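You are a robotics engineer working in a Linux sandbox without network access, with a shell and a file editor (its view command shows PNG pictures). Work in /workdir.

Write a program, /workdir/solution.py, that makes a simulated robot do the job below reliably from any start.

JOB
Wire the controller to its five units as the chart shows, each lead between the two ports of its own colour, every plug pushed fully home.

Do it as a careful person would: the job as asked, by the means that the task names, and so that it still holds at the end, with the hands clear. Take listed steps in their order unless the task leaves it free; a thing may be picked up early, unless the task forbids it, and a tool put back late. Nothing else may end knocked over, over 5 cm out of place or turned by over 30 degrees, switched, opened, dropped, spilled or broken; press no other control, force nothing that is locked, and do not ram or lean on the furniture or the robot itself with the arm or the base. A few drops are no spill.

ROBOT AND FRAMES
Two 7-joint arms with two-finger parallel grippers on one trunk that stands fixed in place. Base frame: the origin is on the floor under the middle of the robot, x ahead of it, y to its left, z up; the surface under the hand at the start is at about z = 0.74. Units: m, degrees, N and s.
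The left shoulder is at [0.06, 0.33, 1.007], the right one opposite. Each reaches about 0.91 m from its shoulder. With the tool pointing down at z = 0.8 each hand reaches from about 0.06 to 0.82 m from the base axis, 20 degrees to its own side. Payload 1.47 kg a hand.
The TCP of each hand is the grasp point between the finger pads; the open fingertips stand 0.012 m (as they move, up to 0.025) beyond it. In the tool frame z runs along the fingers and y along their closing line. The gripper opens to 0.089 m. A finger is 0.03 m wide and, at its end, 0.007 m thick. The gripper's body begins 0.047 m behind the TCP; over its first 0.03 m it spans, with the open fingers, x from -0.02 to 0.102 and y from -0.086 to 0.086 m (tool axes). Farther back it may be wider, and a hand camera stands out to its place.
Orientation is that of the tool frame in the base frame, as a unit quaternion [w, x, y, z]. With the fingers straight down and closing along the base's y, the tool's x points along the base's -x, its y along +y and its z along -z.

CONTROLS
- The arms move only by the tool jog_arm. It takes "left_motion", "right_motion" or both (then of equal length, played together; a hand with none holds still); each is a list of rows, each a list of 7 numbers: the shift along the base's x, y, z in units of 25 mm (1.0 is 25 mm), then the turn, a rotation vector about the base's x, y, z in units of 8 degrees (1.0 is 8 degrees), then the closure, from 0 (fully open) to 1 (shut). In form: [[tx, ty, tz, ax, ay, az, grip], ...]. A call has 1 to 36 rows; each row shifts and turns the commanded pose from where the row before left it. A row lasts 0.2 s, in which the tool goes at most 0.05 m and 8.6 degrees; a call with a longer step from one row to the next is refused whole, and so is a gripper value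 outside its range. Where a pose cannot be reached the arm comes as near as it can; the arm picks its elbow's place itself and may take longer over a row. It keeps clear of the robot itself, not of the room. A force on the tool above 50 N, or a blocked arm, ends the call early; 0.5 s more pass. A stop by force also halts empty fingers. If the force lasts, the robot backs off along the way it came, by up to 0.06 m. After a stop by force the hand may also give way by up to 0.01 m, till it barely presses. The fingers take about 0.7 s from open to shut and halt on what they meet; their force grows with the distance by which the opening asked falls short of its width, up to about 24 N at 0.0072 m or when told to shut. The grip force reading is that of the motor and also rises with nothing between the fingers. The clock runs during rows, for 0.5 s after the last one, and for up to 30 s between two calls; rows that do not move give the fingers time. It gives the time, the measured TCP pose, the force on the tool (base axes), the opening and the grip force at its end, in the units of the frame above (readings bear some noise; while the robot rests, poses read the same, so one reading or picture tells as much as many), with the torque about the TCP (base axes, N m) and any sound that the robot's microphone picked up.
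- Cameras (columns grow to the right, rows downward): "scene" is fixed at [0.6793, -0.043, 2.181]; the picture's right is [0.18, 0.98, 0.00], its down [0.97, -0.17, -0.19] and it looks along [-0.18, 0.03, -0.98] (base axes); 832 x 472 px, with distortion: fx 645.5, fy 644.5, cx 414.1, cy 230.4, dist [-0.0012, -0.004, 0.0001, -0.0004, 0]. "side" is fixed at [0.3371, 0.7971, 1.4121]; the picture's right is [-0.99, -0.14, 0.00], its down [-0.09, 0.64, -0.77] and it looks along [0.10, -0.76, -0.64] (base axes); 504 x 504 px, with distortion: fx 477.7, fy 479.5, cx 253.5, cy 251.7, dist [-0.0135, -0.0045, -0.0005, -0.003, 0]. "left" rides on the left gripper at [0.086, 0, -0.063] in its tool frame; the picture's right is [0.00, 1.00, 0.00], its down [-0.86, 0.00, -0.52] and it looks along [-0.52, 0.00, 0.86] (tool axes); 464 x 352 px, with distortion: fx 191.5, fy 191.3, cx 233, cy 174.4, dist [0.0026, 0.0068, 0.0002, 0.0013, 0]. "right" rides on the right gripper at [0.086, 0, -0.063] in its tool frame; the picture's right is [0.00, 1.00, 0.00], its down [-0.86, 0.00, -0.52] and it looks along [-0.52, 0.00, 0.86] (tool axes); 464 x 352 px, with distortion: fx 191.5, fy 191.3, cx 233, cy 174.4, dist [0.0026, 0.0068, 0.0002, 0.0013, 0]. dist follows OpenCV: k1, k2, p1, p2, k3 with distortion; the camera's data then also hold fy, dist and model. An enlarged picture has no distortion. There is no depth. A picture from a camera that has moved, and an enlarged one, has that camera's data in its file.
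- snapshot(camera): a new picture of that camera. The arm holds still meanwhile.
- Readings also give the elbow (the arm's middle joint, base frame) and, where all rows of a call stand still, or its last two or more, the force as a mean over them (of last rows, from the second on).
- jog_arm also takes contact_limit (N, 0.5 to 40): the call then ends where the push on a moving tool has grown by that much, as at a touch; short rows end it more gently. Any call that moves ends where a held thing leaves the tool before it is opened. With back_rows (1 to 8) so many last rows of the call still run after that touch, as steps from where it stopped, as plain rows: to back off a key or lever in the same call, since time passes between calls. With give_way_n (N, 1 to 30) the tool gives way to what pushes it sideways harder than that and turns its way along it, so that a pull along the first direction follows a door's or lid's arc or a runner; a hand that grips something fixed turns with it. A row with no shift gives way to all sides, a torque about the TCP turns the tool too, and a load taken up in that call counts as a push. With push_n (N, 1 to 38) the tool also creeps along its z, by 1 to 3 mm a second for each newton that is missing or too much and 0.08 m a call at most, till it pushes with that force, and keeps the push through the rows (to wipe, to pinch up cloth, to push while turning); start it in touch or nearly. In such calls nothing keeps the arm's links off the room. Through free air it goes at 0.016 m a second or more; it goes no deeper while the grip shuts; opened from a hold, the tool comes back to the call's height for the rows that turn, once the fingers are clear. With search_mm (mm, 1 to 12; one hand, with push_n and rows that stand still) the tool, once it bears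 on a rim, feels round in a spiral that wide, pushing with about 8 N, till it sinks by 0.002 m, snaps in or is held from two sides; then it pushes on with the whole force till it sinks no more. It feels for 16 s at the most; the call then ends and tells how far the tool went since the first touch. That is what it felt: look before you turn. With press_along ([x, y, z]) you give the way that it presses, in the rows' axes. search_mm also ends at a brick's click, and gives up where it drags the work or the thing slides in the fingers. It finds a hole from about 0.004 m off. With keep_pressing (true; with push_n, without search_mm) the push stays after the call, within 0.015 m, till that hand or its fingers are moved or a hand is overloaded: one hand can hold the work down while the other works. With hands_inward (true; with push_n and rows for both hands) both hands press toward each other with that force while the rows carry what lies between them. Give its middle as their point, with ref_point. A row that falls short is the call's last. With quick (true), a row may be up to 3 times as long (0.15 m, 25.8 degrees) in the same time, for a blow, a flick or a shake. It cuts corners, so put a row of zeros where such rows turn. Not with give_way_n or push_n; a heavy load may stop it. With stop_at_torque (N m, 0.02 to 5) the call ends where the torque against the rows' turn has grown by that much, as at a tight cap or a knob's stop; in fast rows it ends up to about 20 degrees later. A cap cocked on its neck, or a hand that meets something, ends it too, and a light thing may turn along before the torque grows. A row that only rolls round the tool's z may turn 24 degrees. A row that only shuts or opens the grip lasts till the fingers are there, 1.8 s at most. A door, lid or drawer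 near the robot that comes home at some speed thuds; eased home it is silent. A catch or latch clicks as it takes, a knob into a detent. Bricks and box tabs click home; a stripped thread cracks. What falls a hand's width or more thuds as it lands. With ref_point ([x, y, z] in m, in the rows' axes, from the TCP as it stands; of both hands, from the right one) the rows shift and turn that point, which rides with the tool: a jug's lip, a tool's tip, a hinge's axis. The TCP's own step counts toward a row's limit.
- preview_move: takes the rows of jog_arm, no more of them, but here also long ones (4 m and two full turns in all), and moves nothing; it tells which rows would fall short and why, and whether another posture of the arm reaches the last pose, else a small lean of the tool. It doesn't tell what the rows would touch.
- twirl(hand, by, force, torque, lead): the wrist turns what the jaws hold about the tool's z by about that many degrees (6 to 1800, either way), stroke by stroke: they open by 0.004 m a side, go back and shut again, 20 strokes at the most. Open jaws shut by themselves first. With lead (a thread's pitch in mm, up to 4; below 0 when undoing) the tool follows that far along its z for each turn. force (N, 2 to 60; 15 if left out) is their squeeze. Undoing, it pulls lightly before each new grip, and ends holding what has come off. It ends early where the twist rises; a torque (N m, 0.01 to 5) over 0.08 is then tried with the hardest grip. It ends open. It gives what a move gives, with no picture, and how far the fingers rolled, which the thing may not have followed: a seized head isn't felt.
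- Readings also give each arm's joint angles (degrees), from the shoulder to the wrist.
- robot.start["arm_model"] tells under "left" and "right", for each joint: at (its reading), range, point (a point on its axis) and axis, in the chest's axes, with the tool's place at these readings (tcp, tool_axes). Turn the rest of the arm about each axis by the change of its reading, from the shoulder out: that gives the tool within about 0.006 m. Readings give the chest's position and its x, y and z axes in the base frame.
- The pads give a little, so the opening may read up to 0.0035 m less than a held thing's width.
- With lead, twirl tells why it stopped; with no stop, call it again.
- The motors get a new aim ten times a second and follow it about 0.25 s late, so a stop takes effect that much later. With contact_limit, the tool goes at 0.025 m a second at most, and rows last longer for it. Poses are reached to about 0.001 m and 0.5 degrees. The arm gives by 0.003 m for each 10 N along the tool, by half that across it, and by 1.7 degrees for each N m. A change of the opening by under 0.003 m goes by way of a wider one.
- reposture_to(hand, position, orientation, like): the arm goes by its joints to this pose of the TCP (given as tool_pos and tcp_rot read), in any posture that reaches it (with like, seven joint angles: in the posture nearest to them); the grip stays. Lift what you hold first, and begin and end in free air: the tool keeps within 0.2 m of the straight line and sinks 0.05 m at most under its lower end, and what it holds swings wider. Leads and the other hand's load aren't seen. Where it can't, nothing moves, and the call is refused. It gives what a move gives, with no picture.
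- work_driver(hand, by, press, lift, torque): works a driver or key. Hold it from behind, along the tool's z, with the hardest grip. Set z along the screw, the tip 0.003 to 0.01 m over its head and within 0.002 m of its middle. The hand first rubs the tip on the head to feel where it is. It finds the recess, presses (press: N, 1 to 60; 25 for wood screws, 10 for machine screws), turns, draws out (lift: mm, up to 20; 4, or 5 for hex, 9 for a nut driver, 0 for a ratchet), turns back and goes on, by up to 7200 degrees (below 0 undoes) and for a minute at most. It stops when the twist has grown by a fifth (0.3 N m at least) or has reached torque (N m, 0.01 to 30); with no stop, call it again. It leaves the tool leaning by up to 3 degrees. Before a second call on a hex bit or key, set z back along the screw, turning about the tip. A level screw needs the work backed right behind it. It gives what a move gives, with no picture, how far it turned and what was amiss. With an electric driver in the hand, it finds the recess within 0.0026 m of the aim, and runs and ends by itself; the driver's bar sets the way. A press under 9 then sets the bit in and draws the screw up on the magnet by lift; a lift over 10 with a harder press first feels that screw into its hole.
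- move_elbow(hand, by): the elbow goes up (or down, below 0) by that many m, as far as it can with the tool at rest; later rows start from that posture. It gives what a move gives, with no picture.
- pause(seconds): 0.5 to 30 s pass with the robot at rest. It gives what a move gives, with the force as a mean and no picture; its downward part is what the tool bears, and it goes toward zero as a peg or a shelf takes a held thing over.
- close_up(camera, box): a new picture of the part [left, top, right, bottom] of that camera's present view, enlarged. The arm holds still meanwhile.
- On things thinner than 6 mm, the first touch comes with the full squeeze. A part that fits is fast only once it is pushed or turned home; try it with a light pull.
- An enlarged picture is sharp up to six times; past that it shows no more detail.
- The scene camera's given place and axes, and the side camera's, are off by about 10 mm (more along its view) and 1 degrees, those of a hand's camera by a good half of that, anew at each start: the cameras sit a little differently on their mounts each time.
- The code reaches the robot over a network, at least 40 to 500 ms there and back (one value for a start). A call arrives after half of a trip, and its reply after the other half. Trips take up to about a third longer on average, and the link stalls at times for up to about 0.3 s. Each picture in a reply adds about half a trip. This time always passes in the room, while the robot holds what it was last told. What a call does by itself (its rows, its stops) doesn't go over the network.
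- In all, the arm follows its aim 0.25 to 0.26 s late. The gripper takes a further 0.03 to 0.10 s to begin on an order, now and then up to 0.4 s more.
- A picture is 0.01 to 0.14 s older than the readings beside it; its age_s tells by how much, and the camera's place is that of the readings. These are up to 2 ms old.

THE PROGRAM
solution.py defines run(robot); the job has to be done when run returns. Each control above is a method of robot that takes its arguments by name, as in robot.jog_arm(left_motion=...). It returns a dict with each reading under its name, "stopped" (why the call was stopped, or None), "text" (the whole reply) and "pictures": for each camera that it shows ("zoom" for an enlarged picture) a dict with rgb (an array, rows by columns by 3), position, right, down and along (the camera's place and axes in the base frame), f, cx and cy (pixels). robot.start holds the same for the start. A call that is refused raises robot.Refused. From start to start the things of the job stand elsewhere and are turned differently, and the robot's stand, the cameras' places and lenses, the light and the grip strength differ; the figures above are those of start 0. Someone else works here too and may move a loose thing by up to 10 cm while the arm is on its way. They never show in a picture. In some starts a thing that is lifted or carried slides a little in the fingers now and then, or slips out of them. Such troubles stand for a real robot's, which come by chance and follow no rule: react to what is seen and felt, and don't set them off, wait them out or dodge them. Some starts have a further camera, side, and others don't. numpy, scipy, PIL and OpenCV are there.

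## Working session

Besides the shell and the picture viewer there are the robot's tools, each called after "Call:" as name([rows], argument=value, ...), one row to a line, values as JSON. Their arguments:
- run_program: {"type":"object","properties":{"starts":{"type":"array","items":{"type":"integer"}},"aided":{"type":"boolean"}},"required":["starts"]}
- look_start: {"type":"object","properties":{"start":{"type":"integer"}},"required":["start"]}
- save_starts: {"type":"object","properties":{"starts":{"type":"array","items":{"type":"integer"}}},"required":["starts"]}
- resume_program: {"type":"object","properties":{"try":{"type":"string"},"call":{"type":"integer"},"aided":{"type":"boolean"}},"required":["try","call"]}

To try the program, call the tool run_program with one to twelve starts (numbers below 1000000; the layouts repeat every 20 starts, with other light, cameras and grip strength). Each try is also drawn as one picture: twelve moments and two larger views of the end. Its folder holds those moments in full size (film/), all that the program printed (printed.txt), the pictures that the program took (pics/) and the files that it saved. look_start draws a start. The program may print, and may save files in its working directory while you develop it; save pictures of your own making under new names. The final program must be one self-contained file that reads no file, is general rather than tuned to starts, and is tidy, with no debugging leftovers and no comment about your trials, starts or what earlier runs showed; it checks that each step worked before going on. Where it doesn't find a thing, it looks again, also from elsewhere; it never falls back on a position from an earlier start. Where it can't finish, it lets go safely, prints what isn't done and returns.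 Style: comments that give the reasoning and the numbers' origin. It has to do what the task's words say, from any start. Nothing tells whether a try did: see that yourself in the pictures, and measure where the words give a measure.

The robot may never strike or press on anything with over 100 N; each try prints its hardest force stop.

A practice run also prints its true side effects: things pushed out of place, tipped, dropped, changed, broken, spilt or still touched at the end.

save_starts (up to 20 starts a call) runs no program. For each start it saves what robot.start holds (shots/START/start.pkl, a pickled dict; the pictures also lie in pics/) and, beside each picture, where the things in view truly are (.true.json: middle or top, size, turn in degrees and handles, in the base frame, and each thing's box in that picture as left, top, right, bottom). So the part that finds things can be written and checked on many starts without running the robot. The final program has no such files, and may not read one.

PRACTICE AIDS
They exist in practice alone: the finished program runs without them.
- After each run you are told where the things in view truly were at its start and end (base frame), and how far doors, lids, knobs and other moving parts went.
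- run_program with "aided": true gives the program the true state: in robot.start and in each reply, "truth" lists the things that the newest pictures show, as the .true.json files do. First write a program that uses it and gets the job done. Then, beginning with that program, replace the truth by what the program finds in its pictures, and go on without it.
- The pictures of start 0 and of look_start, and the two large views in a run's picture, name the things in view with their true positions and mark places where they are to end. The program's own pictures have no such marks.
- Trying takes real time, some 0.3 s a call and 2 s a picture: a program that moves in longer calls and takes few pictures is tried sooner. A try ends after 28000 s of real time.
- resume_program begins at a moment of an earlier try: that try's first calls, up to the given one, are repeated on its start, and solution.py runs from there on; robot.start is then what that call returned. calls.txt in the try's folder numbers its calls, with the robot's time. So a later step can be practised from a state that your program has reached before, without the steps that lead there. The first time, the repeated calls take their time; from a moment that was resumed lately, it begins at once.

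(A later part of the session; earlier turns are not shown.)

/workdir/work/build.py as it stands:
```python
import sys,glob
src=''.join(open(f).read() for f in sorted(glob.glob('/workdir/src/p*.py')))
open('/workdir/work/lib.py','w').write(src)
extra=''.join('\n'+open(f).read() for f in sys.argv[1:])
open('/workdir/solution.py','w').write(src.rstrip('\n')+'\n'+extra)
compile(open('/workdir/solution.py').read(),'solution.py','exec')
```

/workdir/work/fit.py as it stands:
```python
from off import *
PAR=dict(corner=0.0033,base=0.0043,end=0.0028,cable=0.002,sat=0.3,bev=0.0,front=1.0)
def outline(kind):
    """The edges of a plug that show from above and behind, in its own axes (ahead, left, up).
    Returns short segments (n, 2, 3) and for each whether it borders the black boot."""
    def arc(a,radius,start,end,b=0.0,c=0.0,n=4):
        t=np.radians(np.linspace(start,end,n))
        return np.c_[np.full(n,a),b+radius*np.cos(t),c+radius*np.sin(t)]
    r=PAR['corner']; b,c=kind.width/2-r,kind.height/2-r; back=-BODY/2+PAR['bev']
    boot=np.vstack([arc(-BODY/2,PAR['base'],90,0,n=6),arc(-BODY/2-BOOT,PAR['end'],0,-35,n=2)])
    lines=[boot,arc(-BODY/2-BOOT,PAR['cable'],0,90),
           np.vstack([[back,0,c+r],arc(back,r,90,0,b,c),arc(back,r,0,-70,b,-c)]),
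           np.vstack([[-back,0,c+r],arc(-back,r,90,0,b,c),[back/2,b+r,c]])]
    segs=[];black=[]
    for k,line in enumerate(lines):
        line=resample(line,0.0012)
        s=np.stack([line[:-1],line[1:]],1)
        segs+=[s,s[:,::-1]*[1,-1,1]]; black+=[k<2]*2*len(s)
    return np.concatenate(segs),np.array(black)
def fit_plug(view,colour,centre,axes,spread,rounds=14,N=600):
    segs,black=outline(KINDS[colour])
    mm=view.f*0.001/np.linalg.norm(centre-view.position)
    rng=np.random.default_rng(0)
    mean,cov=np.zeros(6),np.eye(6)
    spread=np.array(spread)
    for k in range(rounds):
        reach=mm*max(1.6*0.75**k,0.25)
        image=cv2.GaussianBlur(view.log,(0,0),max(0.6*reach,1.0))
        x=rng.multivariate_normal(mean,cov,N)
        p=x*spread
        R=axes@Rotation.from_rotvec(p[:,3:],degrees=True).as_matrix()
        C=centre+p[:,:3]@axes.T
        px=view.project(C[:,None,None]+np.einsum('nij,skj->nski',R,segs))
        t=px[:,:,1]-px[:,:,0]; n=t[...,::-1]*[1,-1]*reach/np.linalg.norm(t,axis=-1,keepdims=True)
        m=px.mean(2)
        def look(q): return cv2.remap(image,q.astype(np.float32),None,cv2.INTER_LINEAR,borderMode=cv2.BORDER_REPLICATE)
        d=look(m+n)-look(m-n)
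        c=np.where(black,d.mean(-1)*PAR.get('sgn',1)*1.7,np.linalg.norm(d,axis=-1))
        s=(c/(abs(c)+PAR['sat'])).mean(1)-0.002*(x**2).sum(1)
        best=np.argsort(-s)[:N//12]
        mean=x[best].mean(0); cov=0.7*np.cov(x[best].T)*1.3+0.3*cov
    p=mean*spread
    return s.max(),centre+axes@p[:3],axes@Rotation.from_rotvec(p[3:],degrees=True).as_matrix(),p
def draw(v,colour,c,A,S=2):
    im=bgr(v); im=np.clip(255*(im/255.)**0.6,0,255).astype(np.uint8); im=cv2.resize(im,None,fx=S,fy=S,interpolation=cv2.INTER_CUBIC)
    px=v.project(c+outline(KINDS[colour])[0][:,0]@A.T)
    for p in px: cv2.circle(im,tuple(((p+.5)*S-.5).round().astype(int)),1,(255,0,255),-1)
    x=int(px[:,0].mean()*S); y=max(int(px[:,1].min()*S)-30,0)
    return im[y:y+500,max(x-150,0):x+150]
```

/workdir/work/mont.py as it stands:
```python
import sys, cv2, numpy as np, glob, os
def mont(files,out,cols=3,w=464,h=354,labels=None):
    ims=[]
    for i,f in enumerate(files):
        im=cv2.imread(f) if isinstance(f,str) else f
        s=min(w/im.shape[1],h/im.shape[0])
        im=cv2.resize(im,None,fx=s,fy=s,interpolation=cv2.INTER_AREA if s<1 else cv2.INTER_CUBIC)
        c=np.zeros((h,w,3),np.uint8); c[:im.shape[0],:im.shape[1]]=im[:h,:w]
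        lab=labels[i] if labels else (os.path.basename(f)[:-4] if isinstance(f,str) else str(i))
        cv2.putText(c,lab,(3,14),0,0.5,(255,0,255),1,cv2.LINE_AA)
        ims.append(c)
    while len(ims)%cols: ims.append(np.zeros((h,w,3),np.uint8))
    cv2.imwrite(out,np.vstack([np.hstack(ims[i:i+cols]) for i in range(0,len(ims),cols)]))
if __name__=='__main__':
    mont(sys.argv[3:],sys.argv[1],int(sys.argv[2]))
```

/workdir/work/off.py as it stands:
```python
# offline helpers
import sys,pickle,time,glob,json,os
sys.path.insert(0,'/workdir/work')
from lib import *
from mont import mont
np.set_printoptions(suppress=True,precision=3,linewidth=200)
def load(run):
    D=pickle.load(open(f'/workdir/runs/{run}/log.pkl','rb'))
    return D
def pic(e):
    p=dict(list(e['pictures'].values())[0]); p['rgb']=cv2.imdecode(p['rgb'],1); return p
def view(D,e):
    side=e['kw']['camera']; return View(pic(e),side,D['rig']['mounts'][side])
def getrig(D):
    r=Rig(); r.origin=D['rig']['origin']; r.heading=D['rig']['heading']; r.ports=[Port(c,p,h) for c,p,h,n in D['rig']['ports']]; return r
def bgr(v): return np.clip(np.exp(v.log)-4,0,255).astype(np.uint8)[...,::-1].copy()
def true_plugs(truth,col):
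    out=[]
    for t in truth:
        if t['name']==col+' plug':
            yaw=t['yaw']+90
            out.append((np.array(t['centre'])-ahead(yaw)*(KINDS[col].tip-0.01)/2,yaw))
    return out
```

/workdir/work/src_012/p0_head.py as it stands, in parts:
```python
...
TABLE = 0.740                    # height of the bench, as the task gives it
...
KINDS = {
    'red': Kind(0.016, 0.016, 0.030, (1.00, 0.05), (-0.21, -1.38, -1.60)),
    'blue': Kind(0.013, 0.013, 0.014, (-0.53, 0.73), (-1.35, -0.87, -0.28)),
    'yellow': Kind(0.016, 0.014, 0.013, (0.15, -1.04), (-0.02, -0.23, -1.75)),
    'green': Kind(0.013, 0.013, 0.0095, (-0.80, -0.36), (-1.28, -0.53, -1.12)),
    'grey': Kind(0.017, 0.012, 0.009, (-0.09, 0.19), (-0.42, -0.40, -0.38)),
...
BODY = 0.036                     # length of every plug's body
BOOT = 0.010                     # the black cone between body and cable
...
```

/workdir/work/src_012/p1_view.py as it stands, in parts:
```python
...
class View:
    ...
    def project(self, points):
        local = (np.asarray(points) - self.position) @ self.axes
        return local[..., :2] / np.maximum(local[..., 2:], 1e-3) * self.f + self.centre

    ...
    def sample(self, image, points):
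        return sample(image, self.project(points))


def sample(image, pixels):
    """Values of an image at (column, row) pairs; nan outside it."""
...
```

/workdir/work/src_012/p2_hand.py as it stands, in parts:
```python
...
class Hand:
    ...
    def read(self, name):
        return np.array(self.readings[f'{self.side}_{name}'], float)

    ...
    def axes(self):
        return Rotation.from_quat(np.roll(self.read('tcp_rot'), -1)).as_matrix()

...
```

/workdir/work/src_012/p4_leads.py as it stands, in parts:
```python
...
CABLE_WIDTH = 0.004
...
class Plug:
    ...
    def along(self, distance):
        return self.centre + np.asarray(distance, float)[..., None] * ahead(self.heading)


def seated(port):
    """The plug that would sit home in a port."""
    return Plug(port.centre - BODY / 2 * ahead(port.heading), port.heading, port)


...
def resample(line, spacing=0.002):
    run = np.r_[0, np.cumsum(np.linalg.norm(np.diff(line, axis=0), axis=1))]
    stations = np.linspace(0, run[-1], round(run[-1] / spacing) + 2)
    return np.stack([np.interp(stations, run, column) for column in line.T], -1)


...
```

View /workdir/work/m.png

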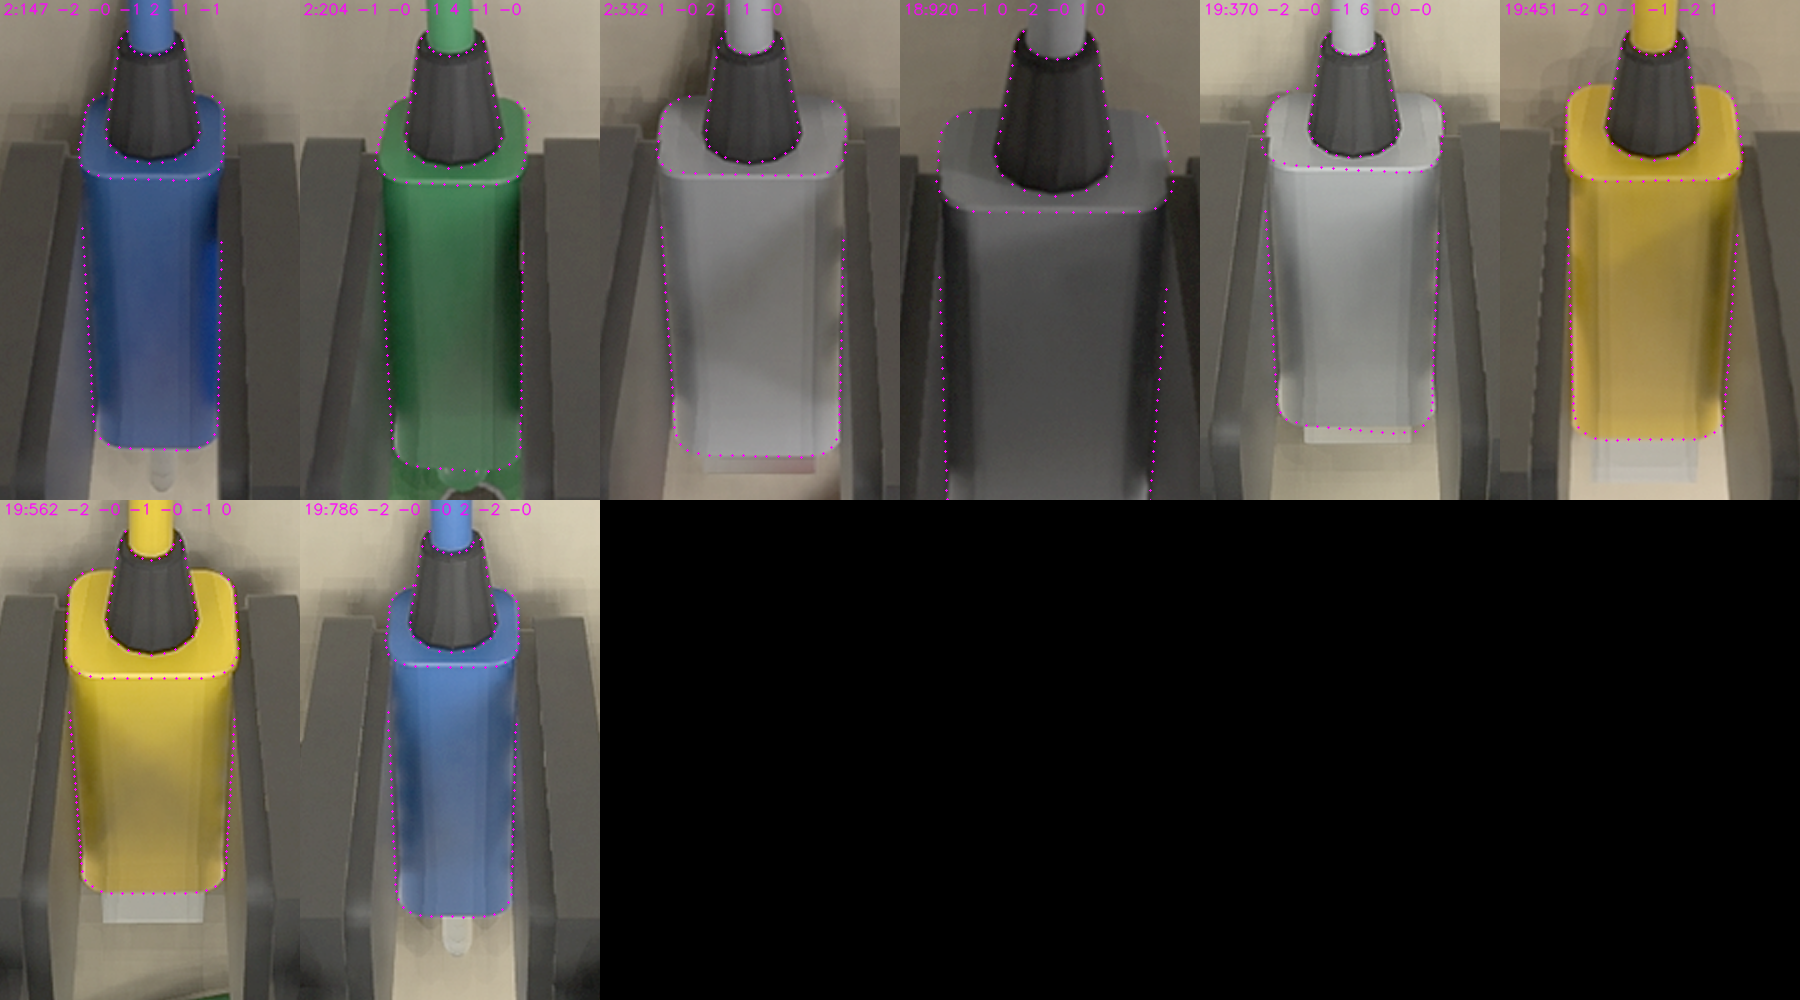

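```bash
cd /workdir/work && python3 - <<'E'
s=open('fit.py').read()
s=s.replace("image=cv2.GaussianBlur(view.log,(0,0),max(0.6*reach,1.0))","image=cv2.GaussianBlur(np.exp(view.log*PAR.get('g',1)),(0,0),max(0.6*reach,1.0))")
s=s.replace("d=look(m+n)-look(m-n)","d=(look(m+n)-look(m-n))/(level+1e-6)/PAR.get('g',1)")
s=s.replace("        def look(q)","        level=np.exp(PAR.get('g',1)*np.nanmean(sample(view.log,view.project(centre+segs[:,0]@axes.T))))\n        def look(q)")
s=s.replace("PAR.get('sgn',1)","-1").replace("max(1.6*0.75**k,0.25)","max(1.6*0.75**k,PAR.get('fine',0.25))")
open('fit.py','w').write(s)
E
cat > t_fit2.py <<'E'
from fit import *
data=pickle.load(open('/tmp/ih.pkl','rb'))
flat=[d for d in data if d[1]['prev']=='take' and abs(d[1]['pitch'])<0.7 and abs(d[1]['w']-KINDS[d[1]['col']].width)<0.0005][::3]
V=[view(dict(rig=rig),e) for run,h,e,rig in flat]
base=dict(PAR)
for arg in sys.argv[1:]:
    PAR.clear(); PAR.update(base)
    for a in arg.split(','):
        if '=' in a: k,x=a.split('='); PAR[k]=float(x)
    R=[]
    for v,(run,h,e,rig) in zip(V,flat):
        A=h['R']@np.diag([-1,1,-1.]); k=KINDS[h['col']]
        c=h['pos']+A@[0.003,0,-(0.0301-k.height/2)]
        s,c2,A2,p=fit_plug(v,h['col'],c,A,[0.004,0.0005,0.003,2,8,0.5],rounds=int(PAR.get('rounds',14)),N=360)
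        tip=c2+A2[:,0]*(BODY/2+k.tip)
        R.append([(c2[2]-TABLE-k.height/2)*1e3,(tip[2]-TABLE-k.height/2)*1e3,math.degrees(math.asin(A2[2,0])),((c2-h['pos'])@A[:,0]-h['fwd'])*1e3,s])
    R=np.array(R); print(arg,len(R),'z,tipz,pitch,fwd,s: mean',R.mean(0).round(2),'sd',R.std(0).round(2),flush=True)
E
python3 t_fit2.py g=0.01 g=1 g=1,sat=1 g=1,sat=0.1 g=1,rounds=22 g=1,fine=0.4 & python3 t_fit2.py g=1,bev=0.0003 g=1,corner=0.0028 g=1,base=0.0044 g=1,end=0.003 g=1,cable=0.0022 g=1,fine=0.15,rounds=20; wait
```

```text
g=1,bev=0.0003 23 z,tipz,pitch,fwd,s: mean [ 0.42  0.33 -0.13 -0.33  0.66] sd [0.67 0.62 0.74 0.75 0.03]
g=0.01 23 z,tipz,pitch,fwd,s: mean [ 0.36 -0.02 -0.59 -0.35  0.65] sd [0.7  0.85 1.3  0.74 0.03]
g=1,corner=0.0028 23 z,tipz,pitch,fwd,s: mean [ 0.03 -0.18 -0.28  0.03  0.66] sd [0.7  0.83 1.29 0.8  0.03]
g=1 23 z,tipz,pitch,fwd,s: mean [ 0.28 -0.07 -0.56 -0.26  0.66] sd [0.81 0.63 0.92 0.84 0.03]
g=1,base=0.0044 23 z,tipz,pitch,fwd,s: mean [ 0.06 -0.14 -0.32 -0.07  0.66] sd [0.85 0.62 0.95 0.85 0.03]
g=1,sat=1 23 z,tipz,pitch,fwd,s: mean [ 0.43 -0.02 -0.75 -0.44  0.39] sd [0.71 0.59 0.88 0.75 0.03]
g=1,end=0.003 23 z,tipz,pitch,fwd,s: mean [ 0.1  -0.11 -0.31  0.02  0.65] sd [0.79 0.82 1.11 0.89 0.03]
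g=1,sat=0.1 23 z,tipz,pitch,fwd,s: mean [ 0.3  -0.04 -0.55 -0.27  0.84] sd [0.81 0.63 0.92 0.82 0.02]
g=1,cable=0.0022 23 z,tipz,pitch,fwd,s: mean [ 0.28  0.04 -0.38 -0.29  0.65] sd [0.87 0.61 0.97 0.88 0.03]
g=1,rounds=22 23 z,tipz,pitch,fwd,s: mean [ 0.25 -0.08 -0.54 -0.24  0.66] sd [0.81 0.63 0.93 0.85 0.03]
g=1,fine=0.15,rounds=20 23 z,tipz,pitch,fwd,s: mean [ 0.4  -0.02 -0.68 -0.39  0.57] sd [0.73 0.58 0.89 0.77 0.03]
g=1,fine=0.4 23 z,tipz,pitch,fwd,s: mean [ 0.45 -0.04 -0.83 -0.38  0.7 ] sd [0.84 0.72 0.83 0.92 0.03]
```

```bash
cd /workdir/work && cat > t_fit3.py <<'E'
from fit import *
data=pickle.load(open('/tmp/ih.pkl','rb'))
PAR.update(bev=0.0003,corner=0.003,sat=0.6)
mode=sys.argv[1]
if mode=='a':
  flat=[d for d in data if d[1]['prev']=='take' and abs(d[1]['pitch'])<0.7 and abs(d[1]['w']-KINDS[d[1]['col']].width)<0.0005]
  out={}
  for run,h,e,rig in flat:
    v=view(dict(rig=rig),e); A=h['R']@np.diag([-1,1,-1.]); k=KINDS[h['col']]
    c=h['pos']+A@[0.003,0,-(0.0301-k.height/2)]
    s,c2,A2,p=fit_plug(v,h['col'],c,A,[0.004,0.0005,0.003,2,8,0.5],N=360)
    tip=c2+A2[:,0]*(BODY/2+k.tip)
    r=[(c2[2]-TABLE-k.height/2)*1e3,(tip[2]-TABLE-k.height/2)*1e3,math.degrees(math.asin(A2[2,0])),(tip-h['pos'])@A[:,1]*1e3,s]
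    out.setdefault(h['col'],[]).append(r); out.setdefault(run+v.side,[]).append(r)
  for k in sorted(out): R=np.array(out[k]); print(k,len(R),'z,tipz,pitch,tiplat,s',R.mean(0).round(2),R.std(0).round(2))
else:
  rng=np.random.default_rng(2)
  for N,rounds in ((600,14),(1500,16)):
    bad=0;n=0;t0=time.time(); sc=[]
    for run,h,e,rig in data[1::4]:
        v=view(dict(rig=rig),e); A=h['R']@np.diag([-1,1,-1.]); k=KINDS[h['col']]
        off=rng.uniform(-1,1,4)*[0.008,0.005,25,20]
        c=h['pos']+A@[h['fwd']+off[0],0,-h['below']+off[1]]
        A0=A@Rotation.from_rotvec([off[3],off[2]-h['pitch'],0],degrees=True).as_matrix()
        s,c2,A2,p=fit_plug(v,h['col'],c,A0,[0.005,0.001,0.004,12,14,4],N=N,rounds=rounds)
        l=(c2-h['pos'])@A; pit=math.degrees(math.asin((A.T@A2)[2,0]))
        b=abs(l[0]-h['fwd'])>0.0025 or abs(-l[2]-h['below'])>0.0025 or abs(pit-h['pitch'])>4
        n+=1; bad+=b; sc.append((b,round(s,2),h['col']))
    print(N,bad,n,(time.time()-t0)/n,[x[1:] for x in sc if x[0]],sorted(x[1] for x in sc if not x[0])[:5])
E
python3 t_fit3.py a & python3 t_fit3.py b; wait
```

```text
012_start0left 9 z,tipz,pitch,tiplat,s [ 0.04 -0.11 -0.22  0.71  0.53] [0.15 0.21 0.21 0.23 0.03]
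012_start0right 9 z,tipz,pitch,tiplat,s [1.22 2.29 2.3  0.72 0.48] [2.1  4.45 5.09 0.41 0.05]
012_start18left 11 z,tipz,pitch,tiplat,s [ 0.36  0.17 -0.33  0.39  0.54] [0.17 0.19 0.23 0.19 0.03]
012_start18right 6 z,tipz,pitch,tiplat,s [ 0.6   0.55 -0.09  0.33  0.52] [0.35 0.29 0.31 0.23 0.02]
012_start19left 10 z,tipz,pitch,tiplat,s [ 0.43  0.33 -0.09  0.64  0.52] [0.42 0.74 1.11 0.22 0.03]
012_start19right 7 z,tipz,pitch,tiplat,s [ 0.23  0.15 -0.14 -0.2   0.47] [0.34 0.21 0.4  0.15 0.02]
012_start2left 6 z,tipz,pitch,tiplat,s [0.03 0.11 0.28 0.08 0.48] [0.57 0.86 1.08 0.22 0.03]
012_start2right 9 z,tipz,pitch,tiplat,s [ 0.62  0.85  0.53 -0.37  0.52] [0.93 1.32 1.45 0.44 0.03]
blue 14 z,tipz,pitch,tiplat,s [ 0.49  0.28 -0.38  0.05  0.5 ] [0.28 0.24 0.28 0.55 0.02]
green 10 z,tipz,pitch,tiplat,s [ 0.4   0.29 -0.23  0.12  0.5 ] [0.24 0.16 0.36 0.54 0.02]
grey 13 z,tipz,pitch,tiplat,s [1.06 2.32 2.69 0.28 0.46] [1.93 3.78 4.14 0.45 0.03]
red 9 z,tipz,pitch,tiplat,s [ 0.03 -0.22 -0.3   0.51  0.51] [0.35 0.22 0.26 0.35 0.03]
yellow 21 z,tipz,pitch,tiplat,s [ 0.26  0.12 -0.26  0.53  0.55] [0.4  0.32 0.26 0.33 0.02]
600 1 41 0.6917863997017465 [(np.float64(0.39), 'grey')] [np.float64(0.43), np.float64(0.43), np.float64(0.44), np.float64(0.44), np.float64(0.45)]
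1500 1 41 1.6975470228893002 [(np.float64(0.41), 'grey')] [np.float64(0.43), np.float64(0.43), np.float64(0.46), np.float64(0.46), np.float64(0.47)]
```

```bash
cd /workdir/work && cat > t_fit4.py <<'E'
from fit import *
data=pickle.load(open('/tmp/ih.pkl','rb'))
PAR.update(bev=0.0003,corner=0.003,sat=0.6)
for a in sys.argv[1:]:
    k,x=a.split('='); PAR[k]=float(x)
ims=[];labs=[];R=[]
for run,h,e,rig in data:
    if h['col']!='grey': continue
    v=view(dict(rig=rig),e); A=h['R']@np.diag([-1,1,-1.]); k=KINDS[h['col']]
    c=h['pos']+A@[0.003,0,-(0.0301-k.height/2)]
    s,c2,A2,p=fit_plug(v,h['col'],c,A,[0.005,0.001,0.004,12,14,4])
    l=(c2-h['pos'])@A; pit=math.degrees(math.asin((A.T@A2)[2,0])); r=[(l[0]-h['fwd'])*1e3,(-l[2]-h['below'])*1e3,pit-h['pitch'],p[3],s]
    R.append(r)
    if abs(r[2])>2 or abs(r[3])>4: ims.append(draw(v,h['col'],c2,A2)); labs.append(f"{run[9:]}:{h['i']+1} "+' '.join(f'{x:.1f}' for x in r))
R=np.array(R); print(len(ims),len(R),np.median(R,0),np.median(abs(R-np.median(R,0)),0)*1.5)
if ims: mont(ims[:6],'/workdir/work/m.png',6,w=300,h=500,labels=labs)
E
python3 t_fit4.py
```

```text
10 34 [-0.723 -0.815  0.248  0.047  0.476] [0.773 0.475 1.1   1.112 0.025]
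```

View /workdir/work/m.png

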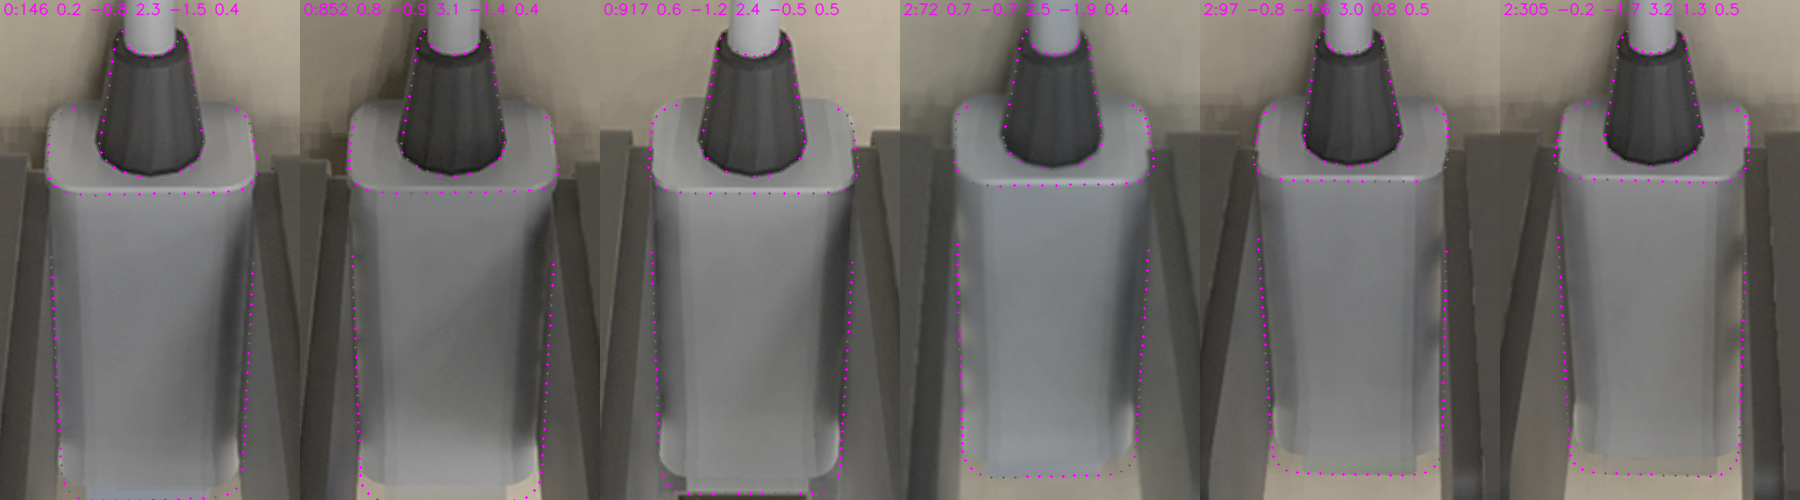

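```bash
cd /workdir/work && python3 - <<'E'
s=open('fit.py').read()
s=s.replace("""[back/2,b+r,c]])]
""","""[back/2,b+r,c]]),
           np.array([[BODY/2+kind.tip,0,th/2],[BODY/2+kind.tip,tw/2,th/2],[BODY/2+kind.tip/2,tw/2,th/2]])]
""").replace("    r=PAR['corner'];","    tw,th={0.030:(.00635,.00635),0.014:(.0035,.0035),0.013:(.0115,.008),0.0095:(.0055,.0055),0.009:(.012,.0045)}[kind.tip]\n    r=PAR['corner'];")
s=s.replace("PAR=dict(corner=0.0033,base=0.0043,end=0.0028,cable=0.002,sat=0.3,bev=0.0,front=1.0)","PAR=dict(corner=0.003,base=0.0044,end=0.003,cable=0.002,sat=0.6,bev=0.0003)")
open('fit.py','w').write(s)
E
python3 t_fit4.py & python3 t_fit3.py a | tail -5; wait
```

```text
6 34 [-0.189 -0.083 -0.083  0.157  0.433] [0.959 0.857 1.084 1.154 0.041]
blue 14 z,tipz,pitch,tiplat,s [-0.1  -0.17 -0.12  0.09  0.45] [0.47 0.36 0.39 0.51 0.03]
green 10 z,tipz,pitch,tiplat,s [-0.   -0.02 -0.04  0.11  0.44] [0.32 0.22 0.41 0.55 0.03]
grey 13 z,tipz,pitch,tiplat,s [-0.02  0.35  0.79  0.27  0.41] [1.07 2.28 2.8  0.51 0.03]
red 9 z,tipz,pitch,tiplat,s [-0.56 -0.62 -0.07  0.26  0.42] [0.3  0.25 0.24 0.44 0.02]
yellow 21 z,tipz,pitch,tiplat,s [-0.45 -0.8  -0.66  0.46  0.48] [0.64 0.81 0.75 0.31 0.02]
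```

```bash
cd /workdir/work && sed -i 's/mont(ims\[:6\],.*/mont(ims[:6],"\/workdir\/work\/m.png",6,w=300,h=600,labels=labs)/' t_fit4.py && sed -i 's/im\[y:y+500/im[y:y+600/' fit.py && python3 t_fit4.py
```

```text
6 34 [-0.189 -0.083 -0.083  0.157  0.433] [0.959 0.857 1.084 1.154 0.041]
```

View /workdir/work/m.png

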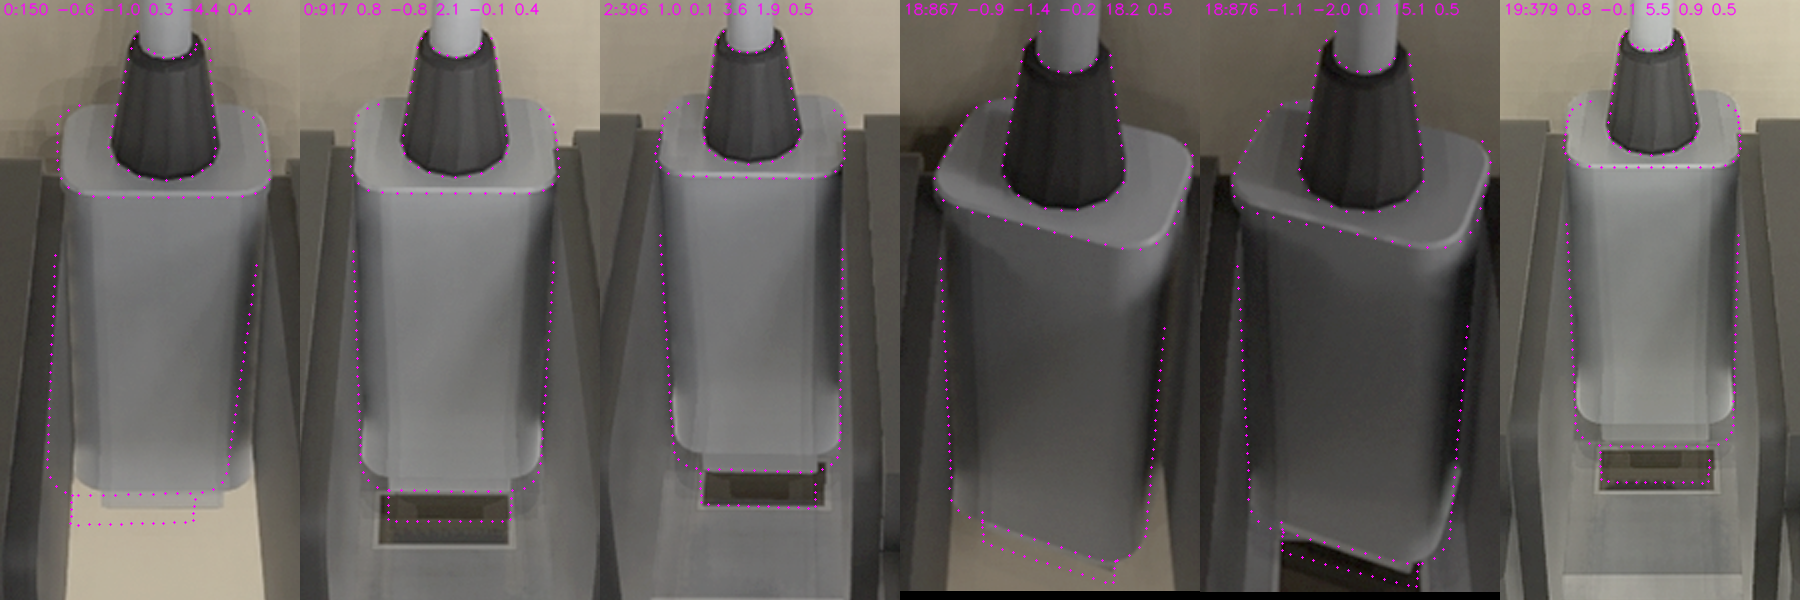

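```bash
cd /workdir/work && cat > t_tip.py <<'E'
from fit import *
data=pickle.load(open('/tmp/ih.pkl','rb'))
# rectified strips: plane c = const through the tip, averaged over flat grips
out=[]
for col,k in KINDS.items():
    acc=[]
    for run,h,e,rig in data:
        if h['col']!=col or h['prev']!='take' or abs(h['pitch'])>0.7 or abs(h['w']-k.width)>0.0005: continue
        v=view(dict(rig=rig),e); A=h['R']@np.diag([-1,1,-1.])
        c=h['pos']+A@[0.003,0,0]; c[2]=TABLE+k.height/2
        s,c2,A2,p=fit_plug(v,col,c,A,[0.004,0.0005,0.00001,0.01,0.01,0.01],N=200,rounds=10)
        a=np.arange(0.010,0.060,0.0001); b=np.arange(-0.012,0.012,0.0001)
        P=c2+a[:,None,None]*A2[:,0]+b[None,:,None]*A2[:,1]
        im=v.sample(v.log,P); im=np.nan_to_num(im-np.nanmean(im)); acc.append(im)
        if len(acc)>=8: break
    im=np.clip(np.exp(np.mean(acc,0))*110,0,255).astype(np.uint8)[...,::-1].copy()
    for mm in range(15,60,5): cv2.putText(im,f'-{mm}',(0,(mm-10)*10+4),0,0.4,(255,0,255))
    d=c2-v.position; print(col,'elev at tip',math.degrees(math.atan2(-d[2],np.linalg.norm(d[:2])+0.018+k.tip)))
    out.append(im)
cv2.imwrite('m.png',np.hstack(out))
E
python3 t_tip.py
```

```text
red elev at tip 32.68945049662008
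blue elev at tip 37.32278836005391
yellow elev at tip 36.0751953665515
green elev at tip 40.16736366697798
grey elev at tip 38.309787713099404
```

View /workdir/work/m.png

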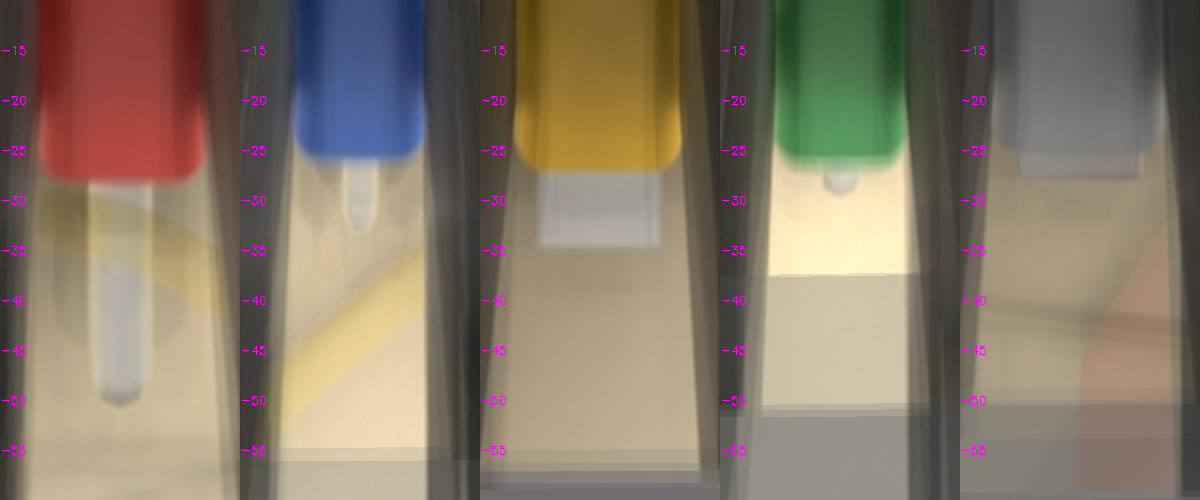

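```bash
cd /workdir/work && python3 - <<'E'
s=open('fit.py').read()
s=s.replace("""[back/2,b+r,c]]),
           np.array([[BODY/2+kind.tip,0,th/2],[BODY/2+kind.tip,tw/2,th/2],[BODY/2+kind.tip/2,tw/2,th/2]])]
""","""[back/2,b+r,c]])]
    if kind.tip==0.009:
        lines[3]=lines[3][1:]
        lines.append(np.array([[0.027,0,0.0008],[0.027,0.006,0.0008],[0.024,0.006,0.0008]]))
""")
open('fit.py','w').write(s)
E
python3 t_fit4.py end=0.0029 & sed -i 's/PAR.update(bev=0.0003,corner=0.003,sat=0.6)/PAR.update(end=0.0029)/' t_fit3.py; python3 t_fit3.py a | tail -5; wait
```

```text
4 34 [-0.259 -0.243  0.011 -0.081  0.477] [0.868 0.749 0.326 1.202 0.033]
blue 14 z,tipz,pitch,tiplat,s [ 0.14  0.07 -0.12  0.04  0.5 ] [0.36 0.29 0.33 0.54 0.03]
green 10 z,tipz,pitch,tiplat,s [ 0.12  0.12 -0.01  0.1   0.5 ] [0.28 0.18 0.38 0.55 0.02]
grey 13 z,tipz,pitch,tiplat,s [0.09 1.08 2.13 0.31 0.46] [1.18 2.86 4.49 0.45 0.04]
red 9 z,tipz,pitch,tiplat,s [-0.23 -0.32 -0.11  0.48  0.51] [0.35 0.22 0.25 0.36 0.03]
yellow 21 z,tipz,pitch,tiplat,s [-0.16 -0.15  0.01  0.5   0.55] [0.55 0.43 0.3  0.35 0.02]
```

View /workdir/work/m.png

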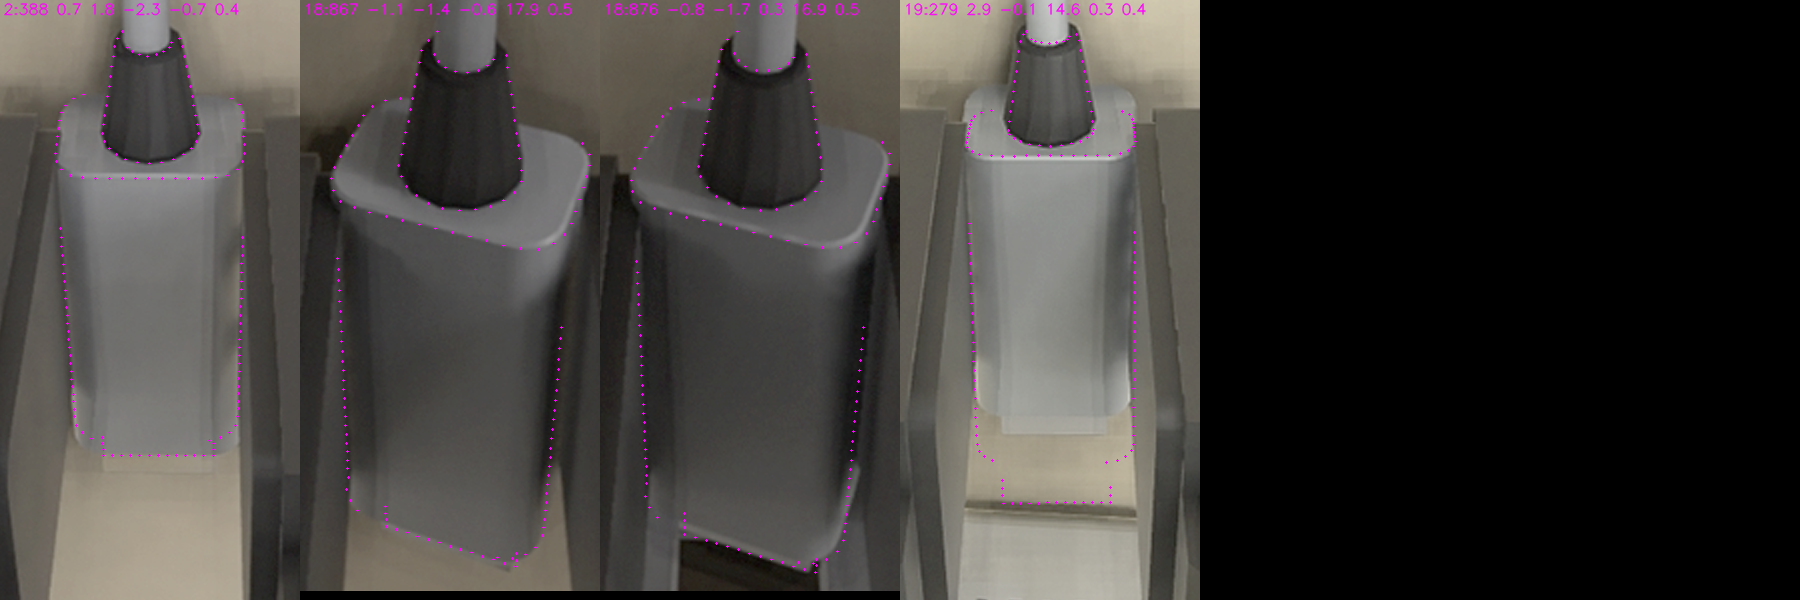

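```bash
cd /workdir && cat >> src/p4_leads.py <<'E'
# ---------------------------------------------------------------------------- a plug from close by

CORNER = 0.003                   # radius of a body's long edges
BOOT_RADII = 0.0044, 0.0029      # at the body and at the cable


def outline(colour):
    """The edges that show from above and behind, as short strokes in the plug's own axes
    (ahead, left, up), and which of the strokes border on the black boot."""
    def arc(along, radius, start, end, left=0.0, up=0.0):
        angles = np.radians(np.linspace(start, end, 6))
        return np.c_[np.full(6, along), left + radius * np.cos(angles), up + radius * np.sin(angles)]

    kind, end = KINDS[colour], BODY / 2 - 0.0003
    left, up = kind.width / 2 - CORNER, kind.height / 2 - CORNER
    lines = [[arc(-BODY / 2, BOOT_RADII[0], 90, 0), arc(-BODY / 2 - BOOT, BOOT_RADII[1], 0, -35)],
             [arc(-BODY / 2 - BOOT, CABLE_WIDTH / 2, 0, 90)],
             [[-end, 0, up + CORNER], arc(-end, CORNER, 90, 0, left, up), arc(-end, CORNER, 0, -70, left, -up)],
             [[end, 0, up + CORNER], arc(end, CORNER, 90, 0, left, up), [-end / 2, left + CORNER, up]]]
    if colour == 'grey':
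        # Its flat tip, 12 mm wide, would otherwise be taken for the end of the body.
        lines.append([[BODY / 2 + kind.tip, 0, 0.0008], [BODY / 2 + kind.tip, 0.006, 0.0008]])
    strokes, black = [], []
    for k, line in enumerate(lines):
        line = resample(np.vstack(line), 0.0012)
        half = np.stack([line[:-1], line[1:]], 1)
        strokes += [half, half[:, ::-1] * [1, -1, 1]]
        black += [k < 2] * 2 * len(half)
    return np.concatenate(strokes), np.array(black)


def fit_plug(view, colour, centre, axes, spread):
    """The pose whose outline lies best on a picture's edges, as (score, centre, axes).

    spread: by how much it may differ from the given pose, in three shifts and three turns
    along the plug's own axes. Each round scatters poses round the best ones so far and
    judges them in a sharper picture. A plug in plain sight scores about 0.5."""
    strokes, black = outline(colour)
    millimetre = view.f * 0.001 / np.linalg.norm(centre - view.position)
    image = np.exp(view.log - np.nanmean(view.sample(view.log, centre + strokes[:, 0] @ axes.T)))
    random = np.random.default_rng(0)
    mean, scatter = np.zeros(6), np.eye(6)
    for count in range(14):
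        reach = millimetre * max(min(400 * max(spread[:3]), 2.5) * 0.75 ** count, 0.25)
        blurred = cv2.GaussianBlur(image, (0, 0), max(0.6 * reach, 1.0))
        tries = random.multivariate_normal(mean, scatter, 480)
        shifts, turns = np.hsplit(tries * spread, 2)
        turned = np.einsum('nij,skj->nski', Rotation.from_rotvec(turns, degrees=True).as_matrix(), strokes)
        ends = view.project(centre + (turned + shifts[:, None, None]) @ axes.T)
        across = (ends[:, :, 1] - ends[:, :, 0])[..., ::-1] * [1, -1]
        across *= reach / np.linalg.norm(across, axis=-1, keepdims=True)
        inner, outer = (cv2.remap(blurred, np.float32(ends.mean(2) + side * across), None, cv2.INTER_LINEAR,
                                  borderMode=cv2.BORDER_REPLICATE) for side in (1, -1))
        contrast = np.where(black, (outer - inner).sum(-1) / math.sqrt(3),
                            np.linalg.norm(outer - inner, axis=-1))
        # No single strong edge may outvote the others, and the given pose wins a tie.
        scores = (contrast / (abs(contrast) + 0.6)).mean(1) - 0.002 * (tries ** 2).sum(1)
        best = tries[np.argsort(-scores)[:40]]
        mean, scatter = best.mean(0), 0.9 * np.cov(best.T) + 0.3 * scatter
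    shift, turn = np.split(mean * spread, 2)
    return scores.max(), centre + axes @ shift, axes @ Rotation.from_rotvec(turn, degrees=True).as_matrix()


E
cat > work/t_fit5.py <<'E'
from off import *
data=pickle.load(open('/tmp/ih.pkl','rb'))
part=int(sys.argv[1])
WIDE=[0.005,0.001,0.004,12,12,2]
rows=[]
for n in range(2*part,len(data),4):
    pair=data[n:n+2]
    if pair[0][1]['prev']!='take' or pair[1][1]['prev']=='take': continue
    out=[]
    for j,(run,h,e,rig) in enumerate(pair):
        v=view(dict(rig=rig),e); A=h['R']@np.diag([-1,1,-1.]); k=KINDS[h['col']]
        if j==0: off=np.array([0.003,0,TABLE+k.height/2-h['pos'][2]]); T=np.eye(3)
        a=fit_plug(v,h['col'],h['pos']+A@off,A@T,[0.002 if j==0 else 0.0003,0.0005,0.0002,1,0.4,0.3])
        b=fit_plug(v,h['col'],h['pos']+A@off,A@T,WIDE)
        s,c,ax=b if b[0]>1.15*a[0] else a
        off=(c-h['pos'])@A; T=A.T@ax
        pit=math.degrees(math.asin(T[2,0])); roll=math.degrees(math.asin(T[2,1]))
        rows.append((j,a[0],b[0]/a[0],(off[0]-h['fwd'])*1e3,(-off[2]-h['below'])*1e3,pit-h['pitch']))
        if b[0]>1.08*a[0] or abs(pit-h['pitch'])>1.5: print(run[9:],h['i']+1,h['col'],j,f"a {a[0]:.2f} ratio {b[0]/a[0]:.2f} pitch {pit:.1f} true {h['pitch']:.1f} roll {roll:.1f} err {rows[-1][3]:.1f} {rows[-1][4]:.1f}")
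R=np.array(rows); print(len(R),'mean',R.mean(0),'sd',R.std(0),'min a',np.sort(R[:,1])[:6])
E
python3 work/build.py && cd work && (python3 t_fit5.py 0 & python3 t_fit5.py 1; wait)
```

```text
2 126 blue 1 a 0.54 ratio 1.04 pitch 1.4 true 3.1 roll 1.0 err -1.4 -0.5
18 920 grey 1 a 0.47 ratio 1.16 pitch 1.8 true 1.8 roll 0.1 err -0.7 -0.9
82 mean [ 0.5    0.519  1.015 -0.145  0.155 -0.008] sd [0.5   0.041 0.022 0.5   0.334 0.368] min a [0.414 0.42  0.433 0.451 0.452 0.452]
0 917 grey 1 a 0.42 ratio 1.12 pitch -0.3 true -0.2 roll 0.1 err 0.4 -0.2
2 759 blue 1 a 0.49 ratio 1.08 pitch 1.4 true 3.1 roll 0.9 err -0.5 0.1
18 867 grey 0 a 0.36 ratio 1.42 pitch -2.3 true -1.7 roll 18.5 err -1.1 -1.5
19 562 yellow 0 a 0.42 ratio 1.31 pitch -8.7 true -8.3 roll -1.3 err -0.9 -0.5
82 mean [ 0.5    0.51   1.025 -0.099  0.129 -0.078] sd [0.5   0.044 0.059 0.591 0.433 0.434] min a [0.36  0.413 0.415 0.42  0.43  0.435]
```

```bash
cd /workdir && python3 - <<'E'
import sys; sys.path.insert(0,'work')
from off import *
D=load('012_start0')
for e in D['log']:
    if any('heard' in x for x in e['extra']): print([k for k in e if not k.startswith(('left','right'))], e.get('heard'), e['extra'][:3] and [x[:200] for x in e['extra']]); break
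print({e['stopped'][:330] for e in D['log'] if e.get('stopped') and e['tag']=='plug_in'}.pop())
print([ (i,e['t'],e['left_joint angles' if e['kw']['hand']=='left' else 'right_joint angles']) for i,e in enumerate(D['log']) if e['call'] in('reposture_to','move_elbow')])
# false positives on empty ports
rig=getrig(D); out=[]
for e in D['log'][:62]:
    if e['call']=='close_up' and e['kw']['box'][2]-e['kw']['box'][0]<80 and e['tag']=='':
        v=view(D,e); p=min(rig.ports,key=lambda p:np.linalg.norm(v.project(p.centre)-v.size/2)); s=seated(p)
        A=Rotation.from_euler('z',p.heading,degrees=True).as_matrix()
        out.append((p.colour,round(fit_plug(v,p.colour,s.along(-0.003),A,[0.005,0.0005,0.0005,2,2,2])[0],2)))
print(out)
E
```

```text
['stopped', 't', 'chest position', 'chest axes', 'heard', 'truth', 'extra', 'pictures', 'call', 'kw', 'tag'] snap ["left joints allow a turn about the tool's z of: [40.0, -350.0]", 'heard: snap']
stopped in row 8 (right hand): the force on the tool changed by as much as was asked; the commanded pose now lies on the row's line, as far along as the tool got
[(1, 7.6, [-128.8, 50.0, 129.9, 122.6, -36.1, 93.7, -169.3]), (3, 15.6, [-128.9, 49.5, 129.8, 122.4, -35.7, 93.6, -169.4]), (472, 823.7, [-51.3, 47.4, 96.1, 73.2, -36.2, 124.1, -144.3]), (581, 1025.9, [-51.3, 47.4, 96.1, 73.1, -36.2, 124.0, -144.1])]
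[('red', np.float64(0.11)), ('blue', np.float64(0.09)), ('grey', np.float64(0.11)), ('green', np.float64(0.13)), ('yellow', np.float64(0.13)), ('grey', np.float64(0.11))]
```

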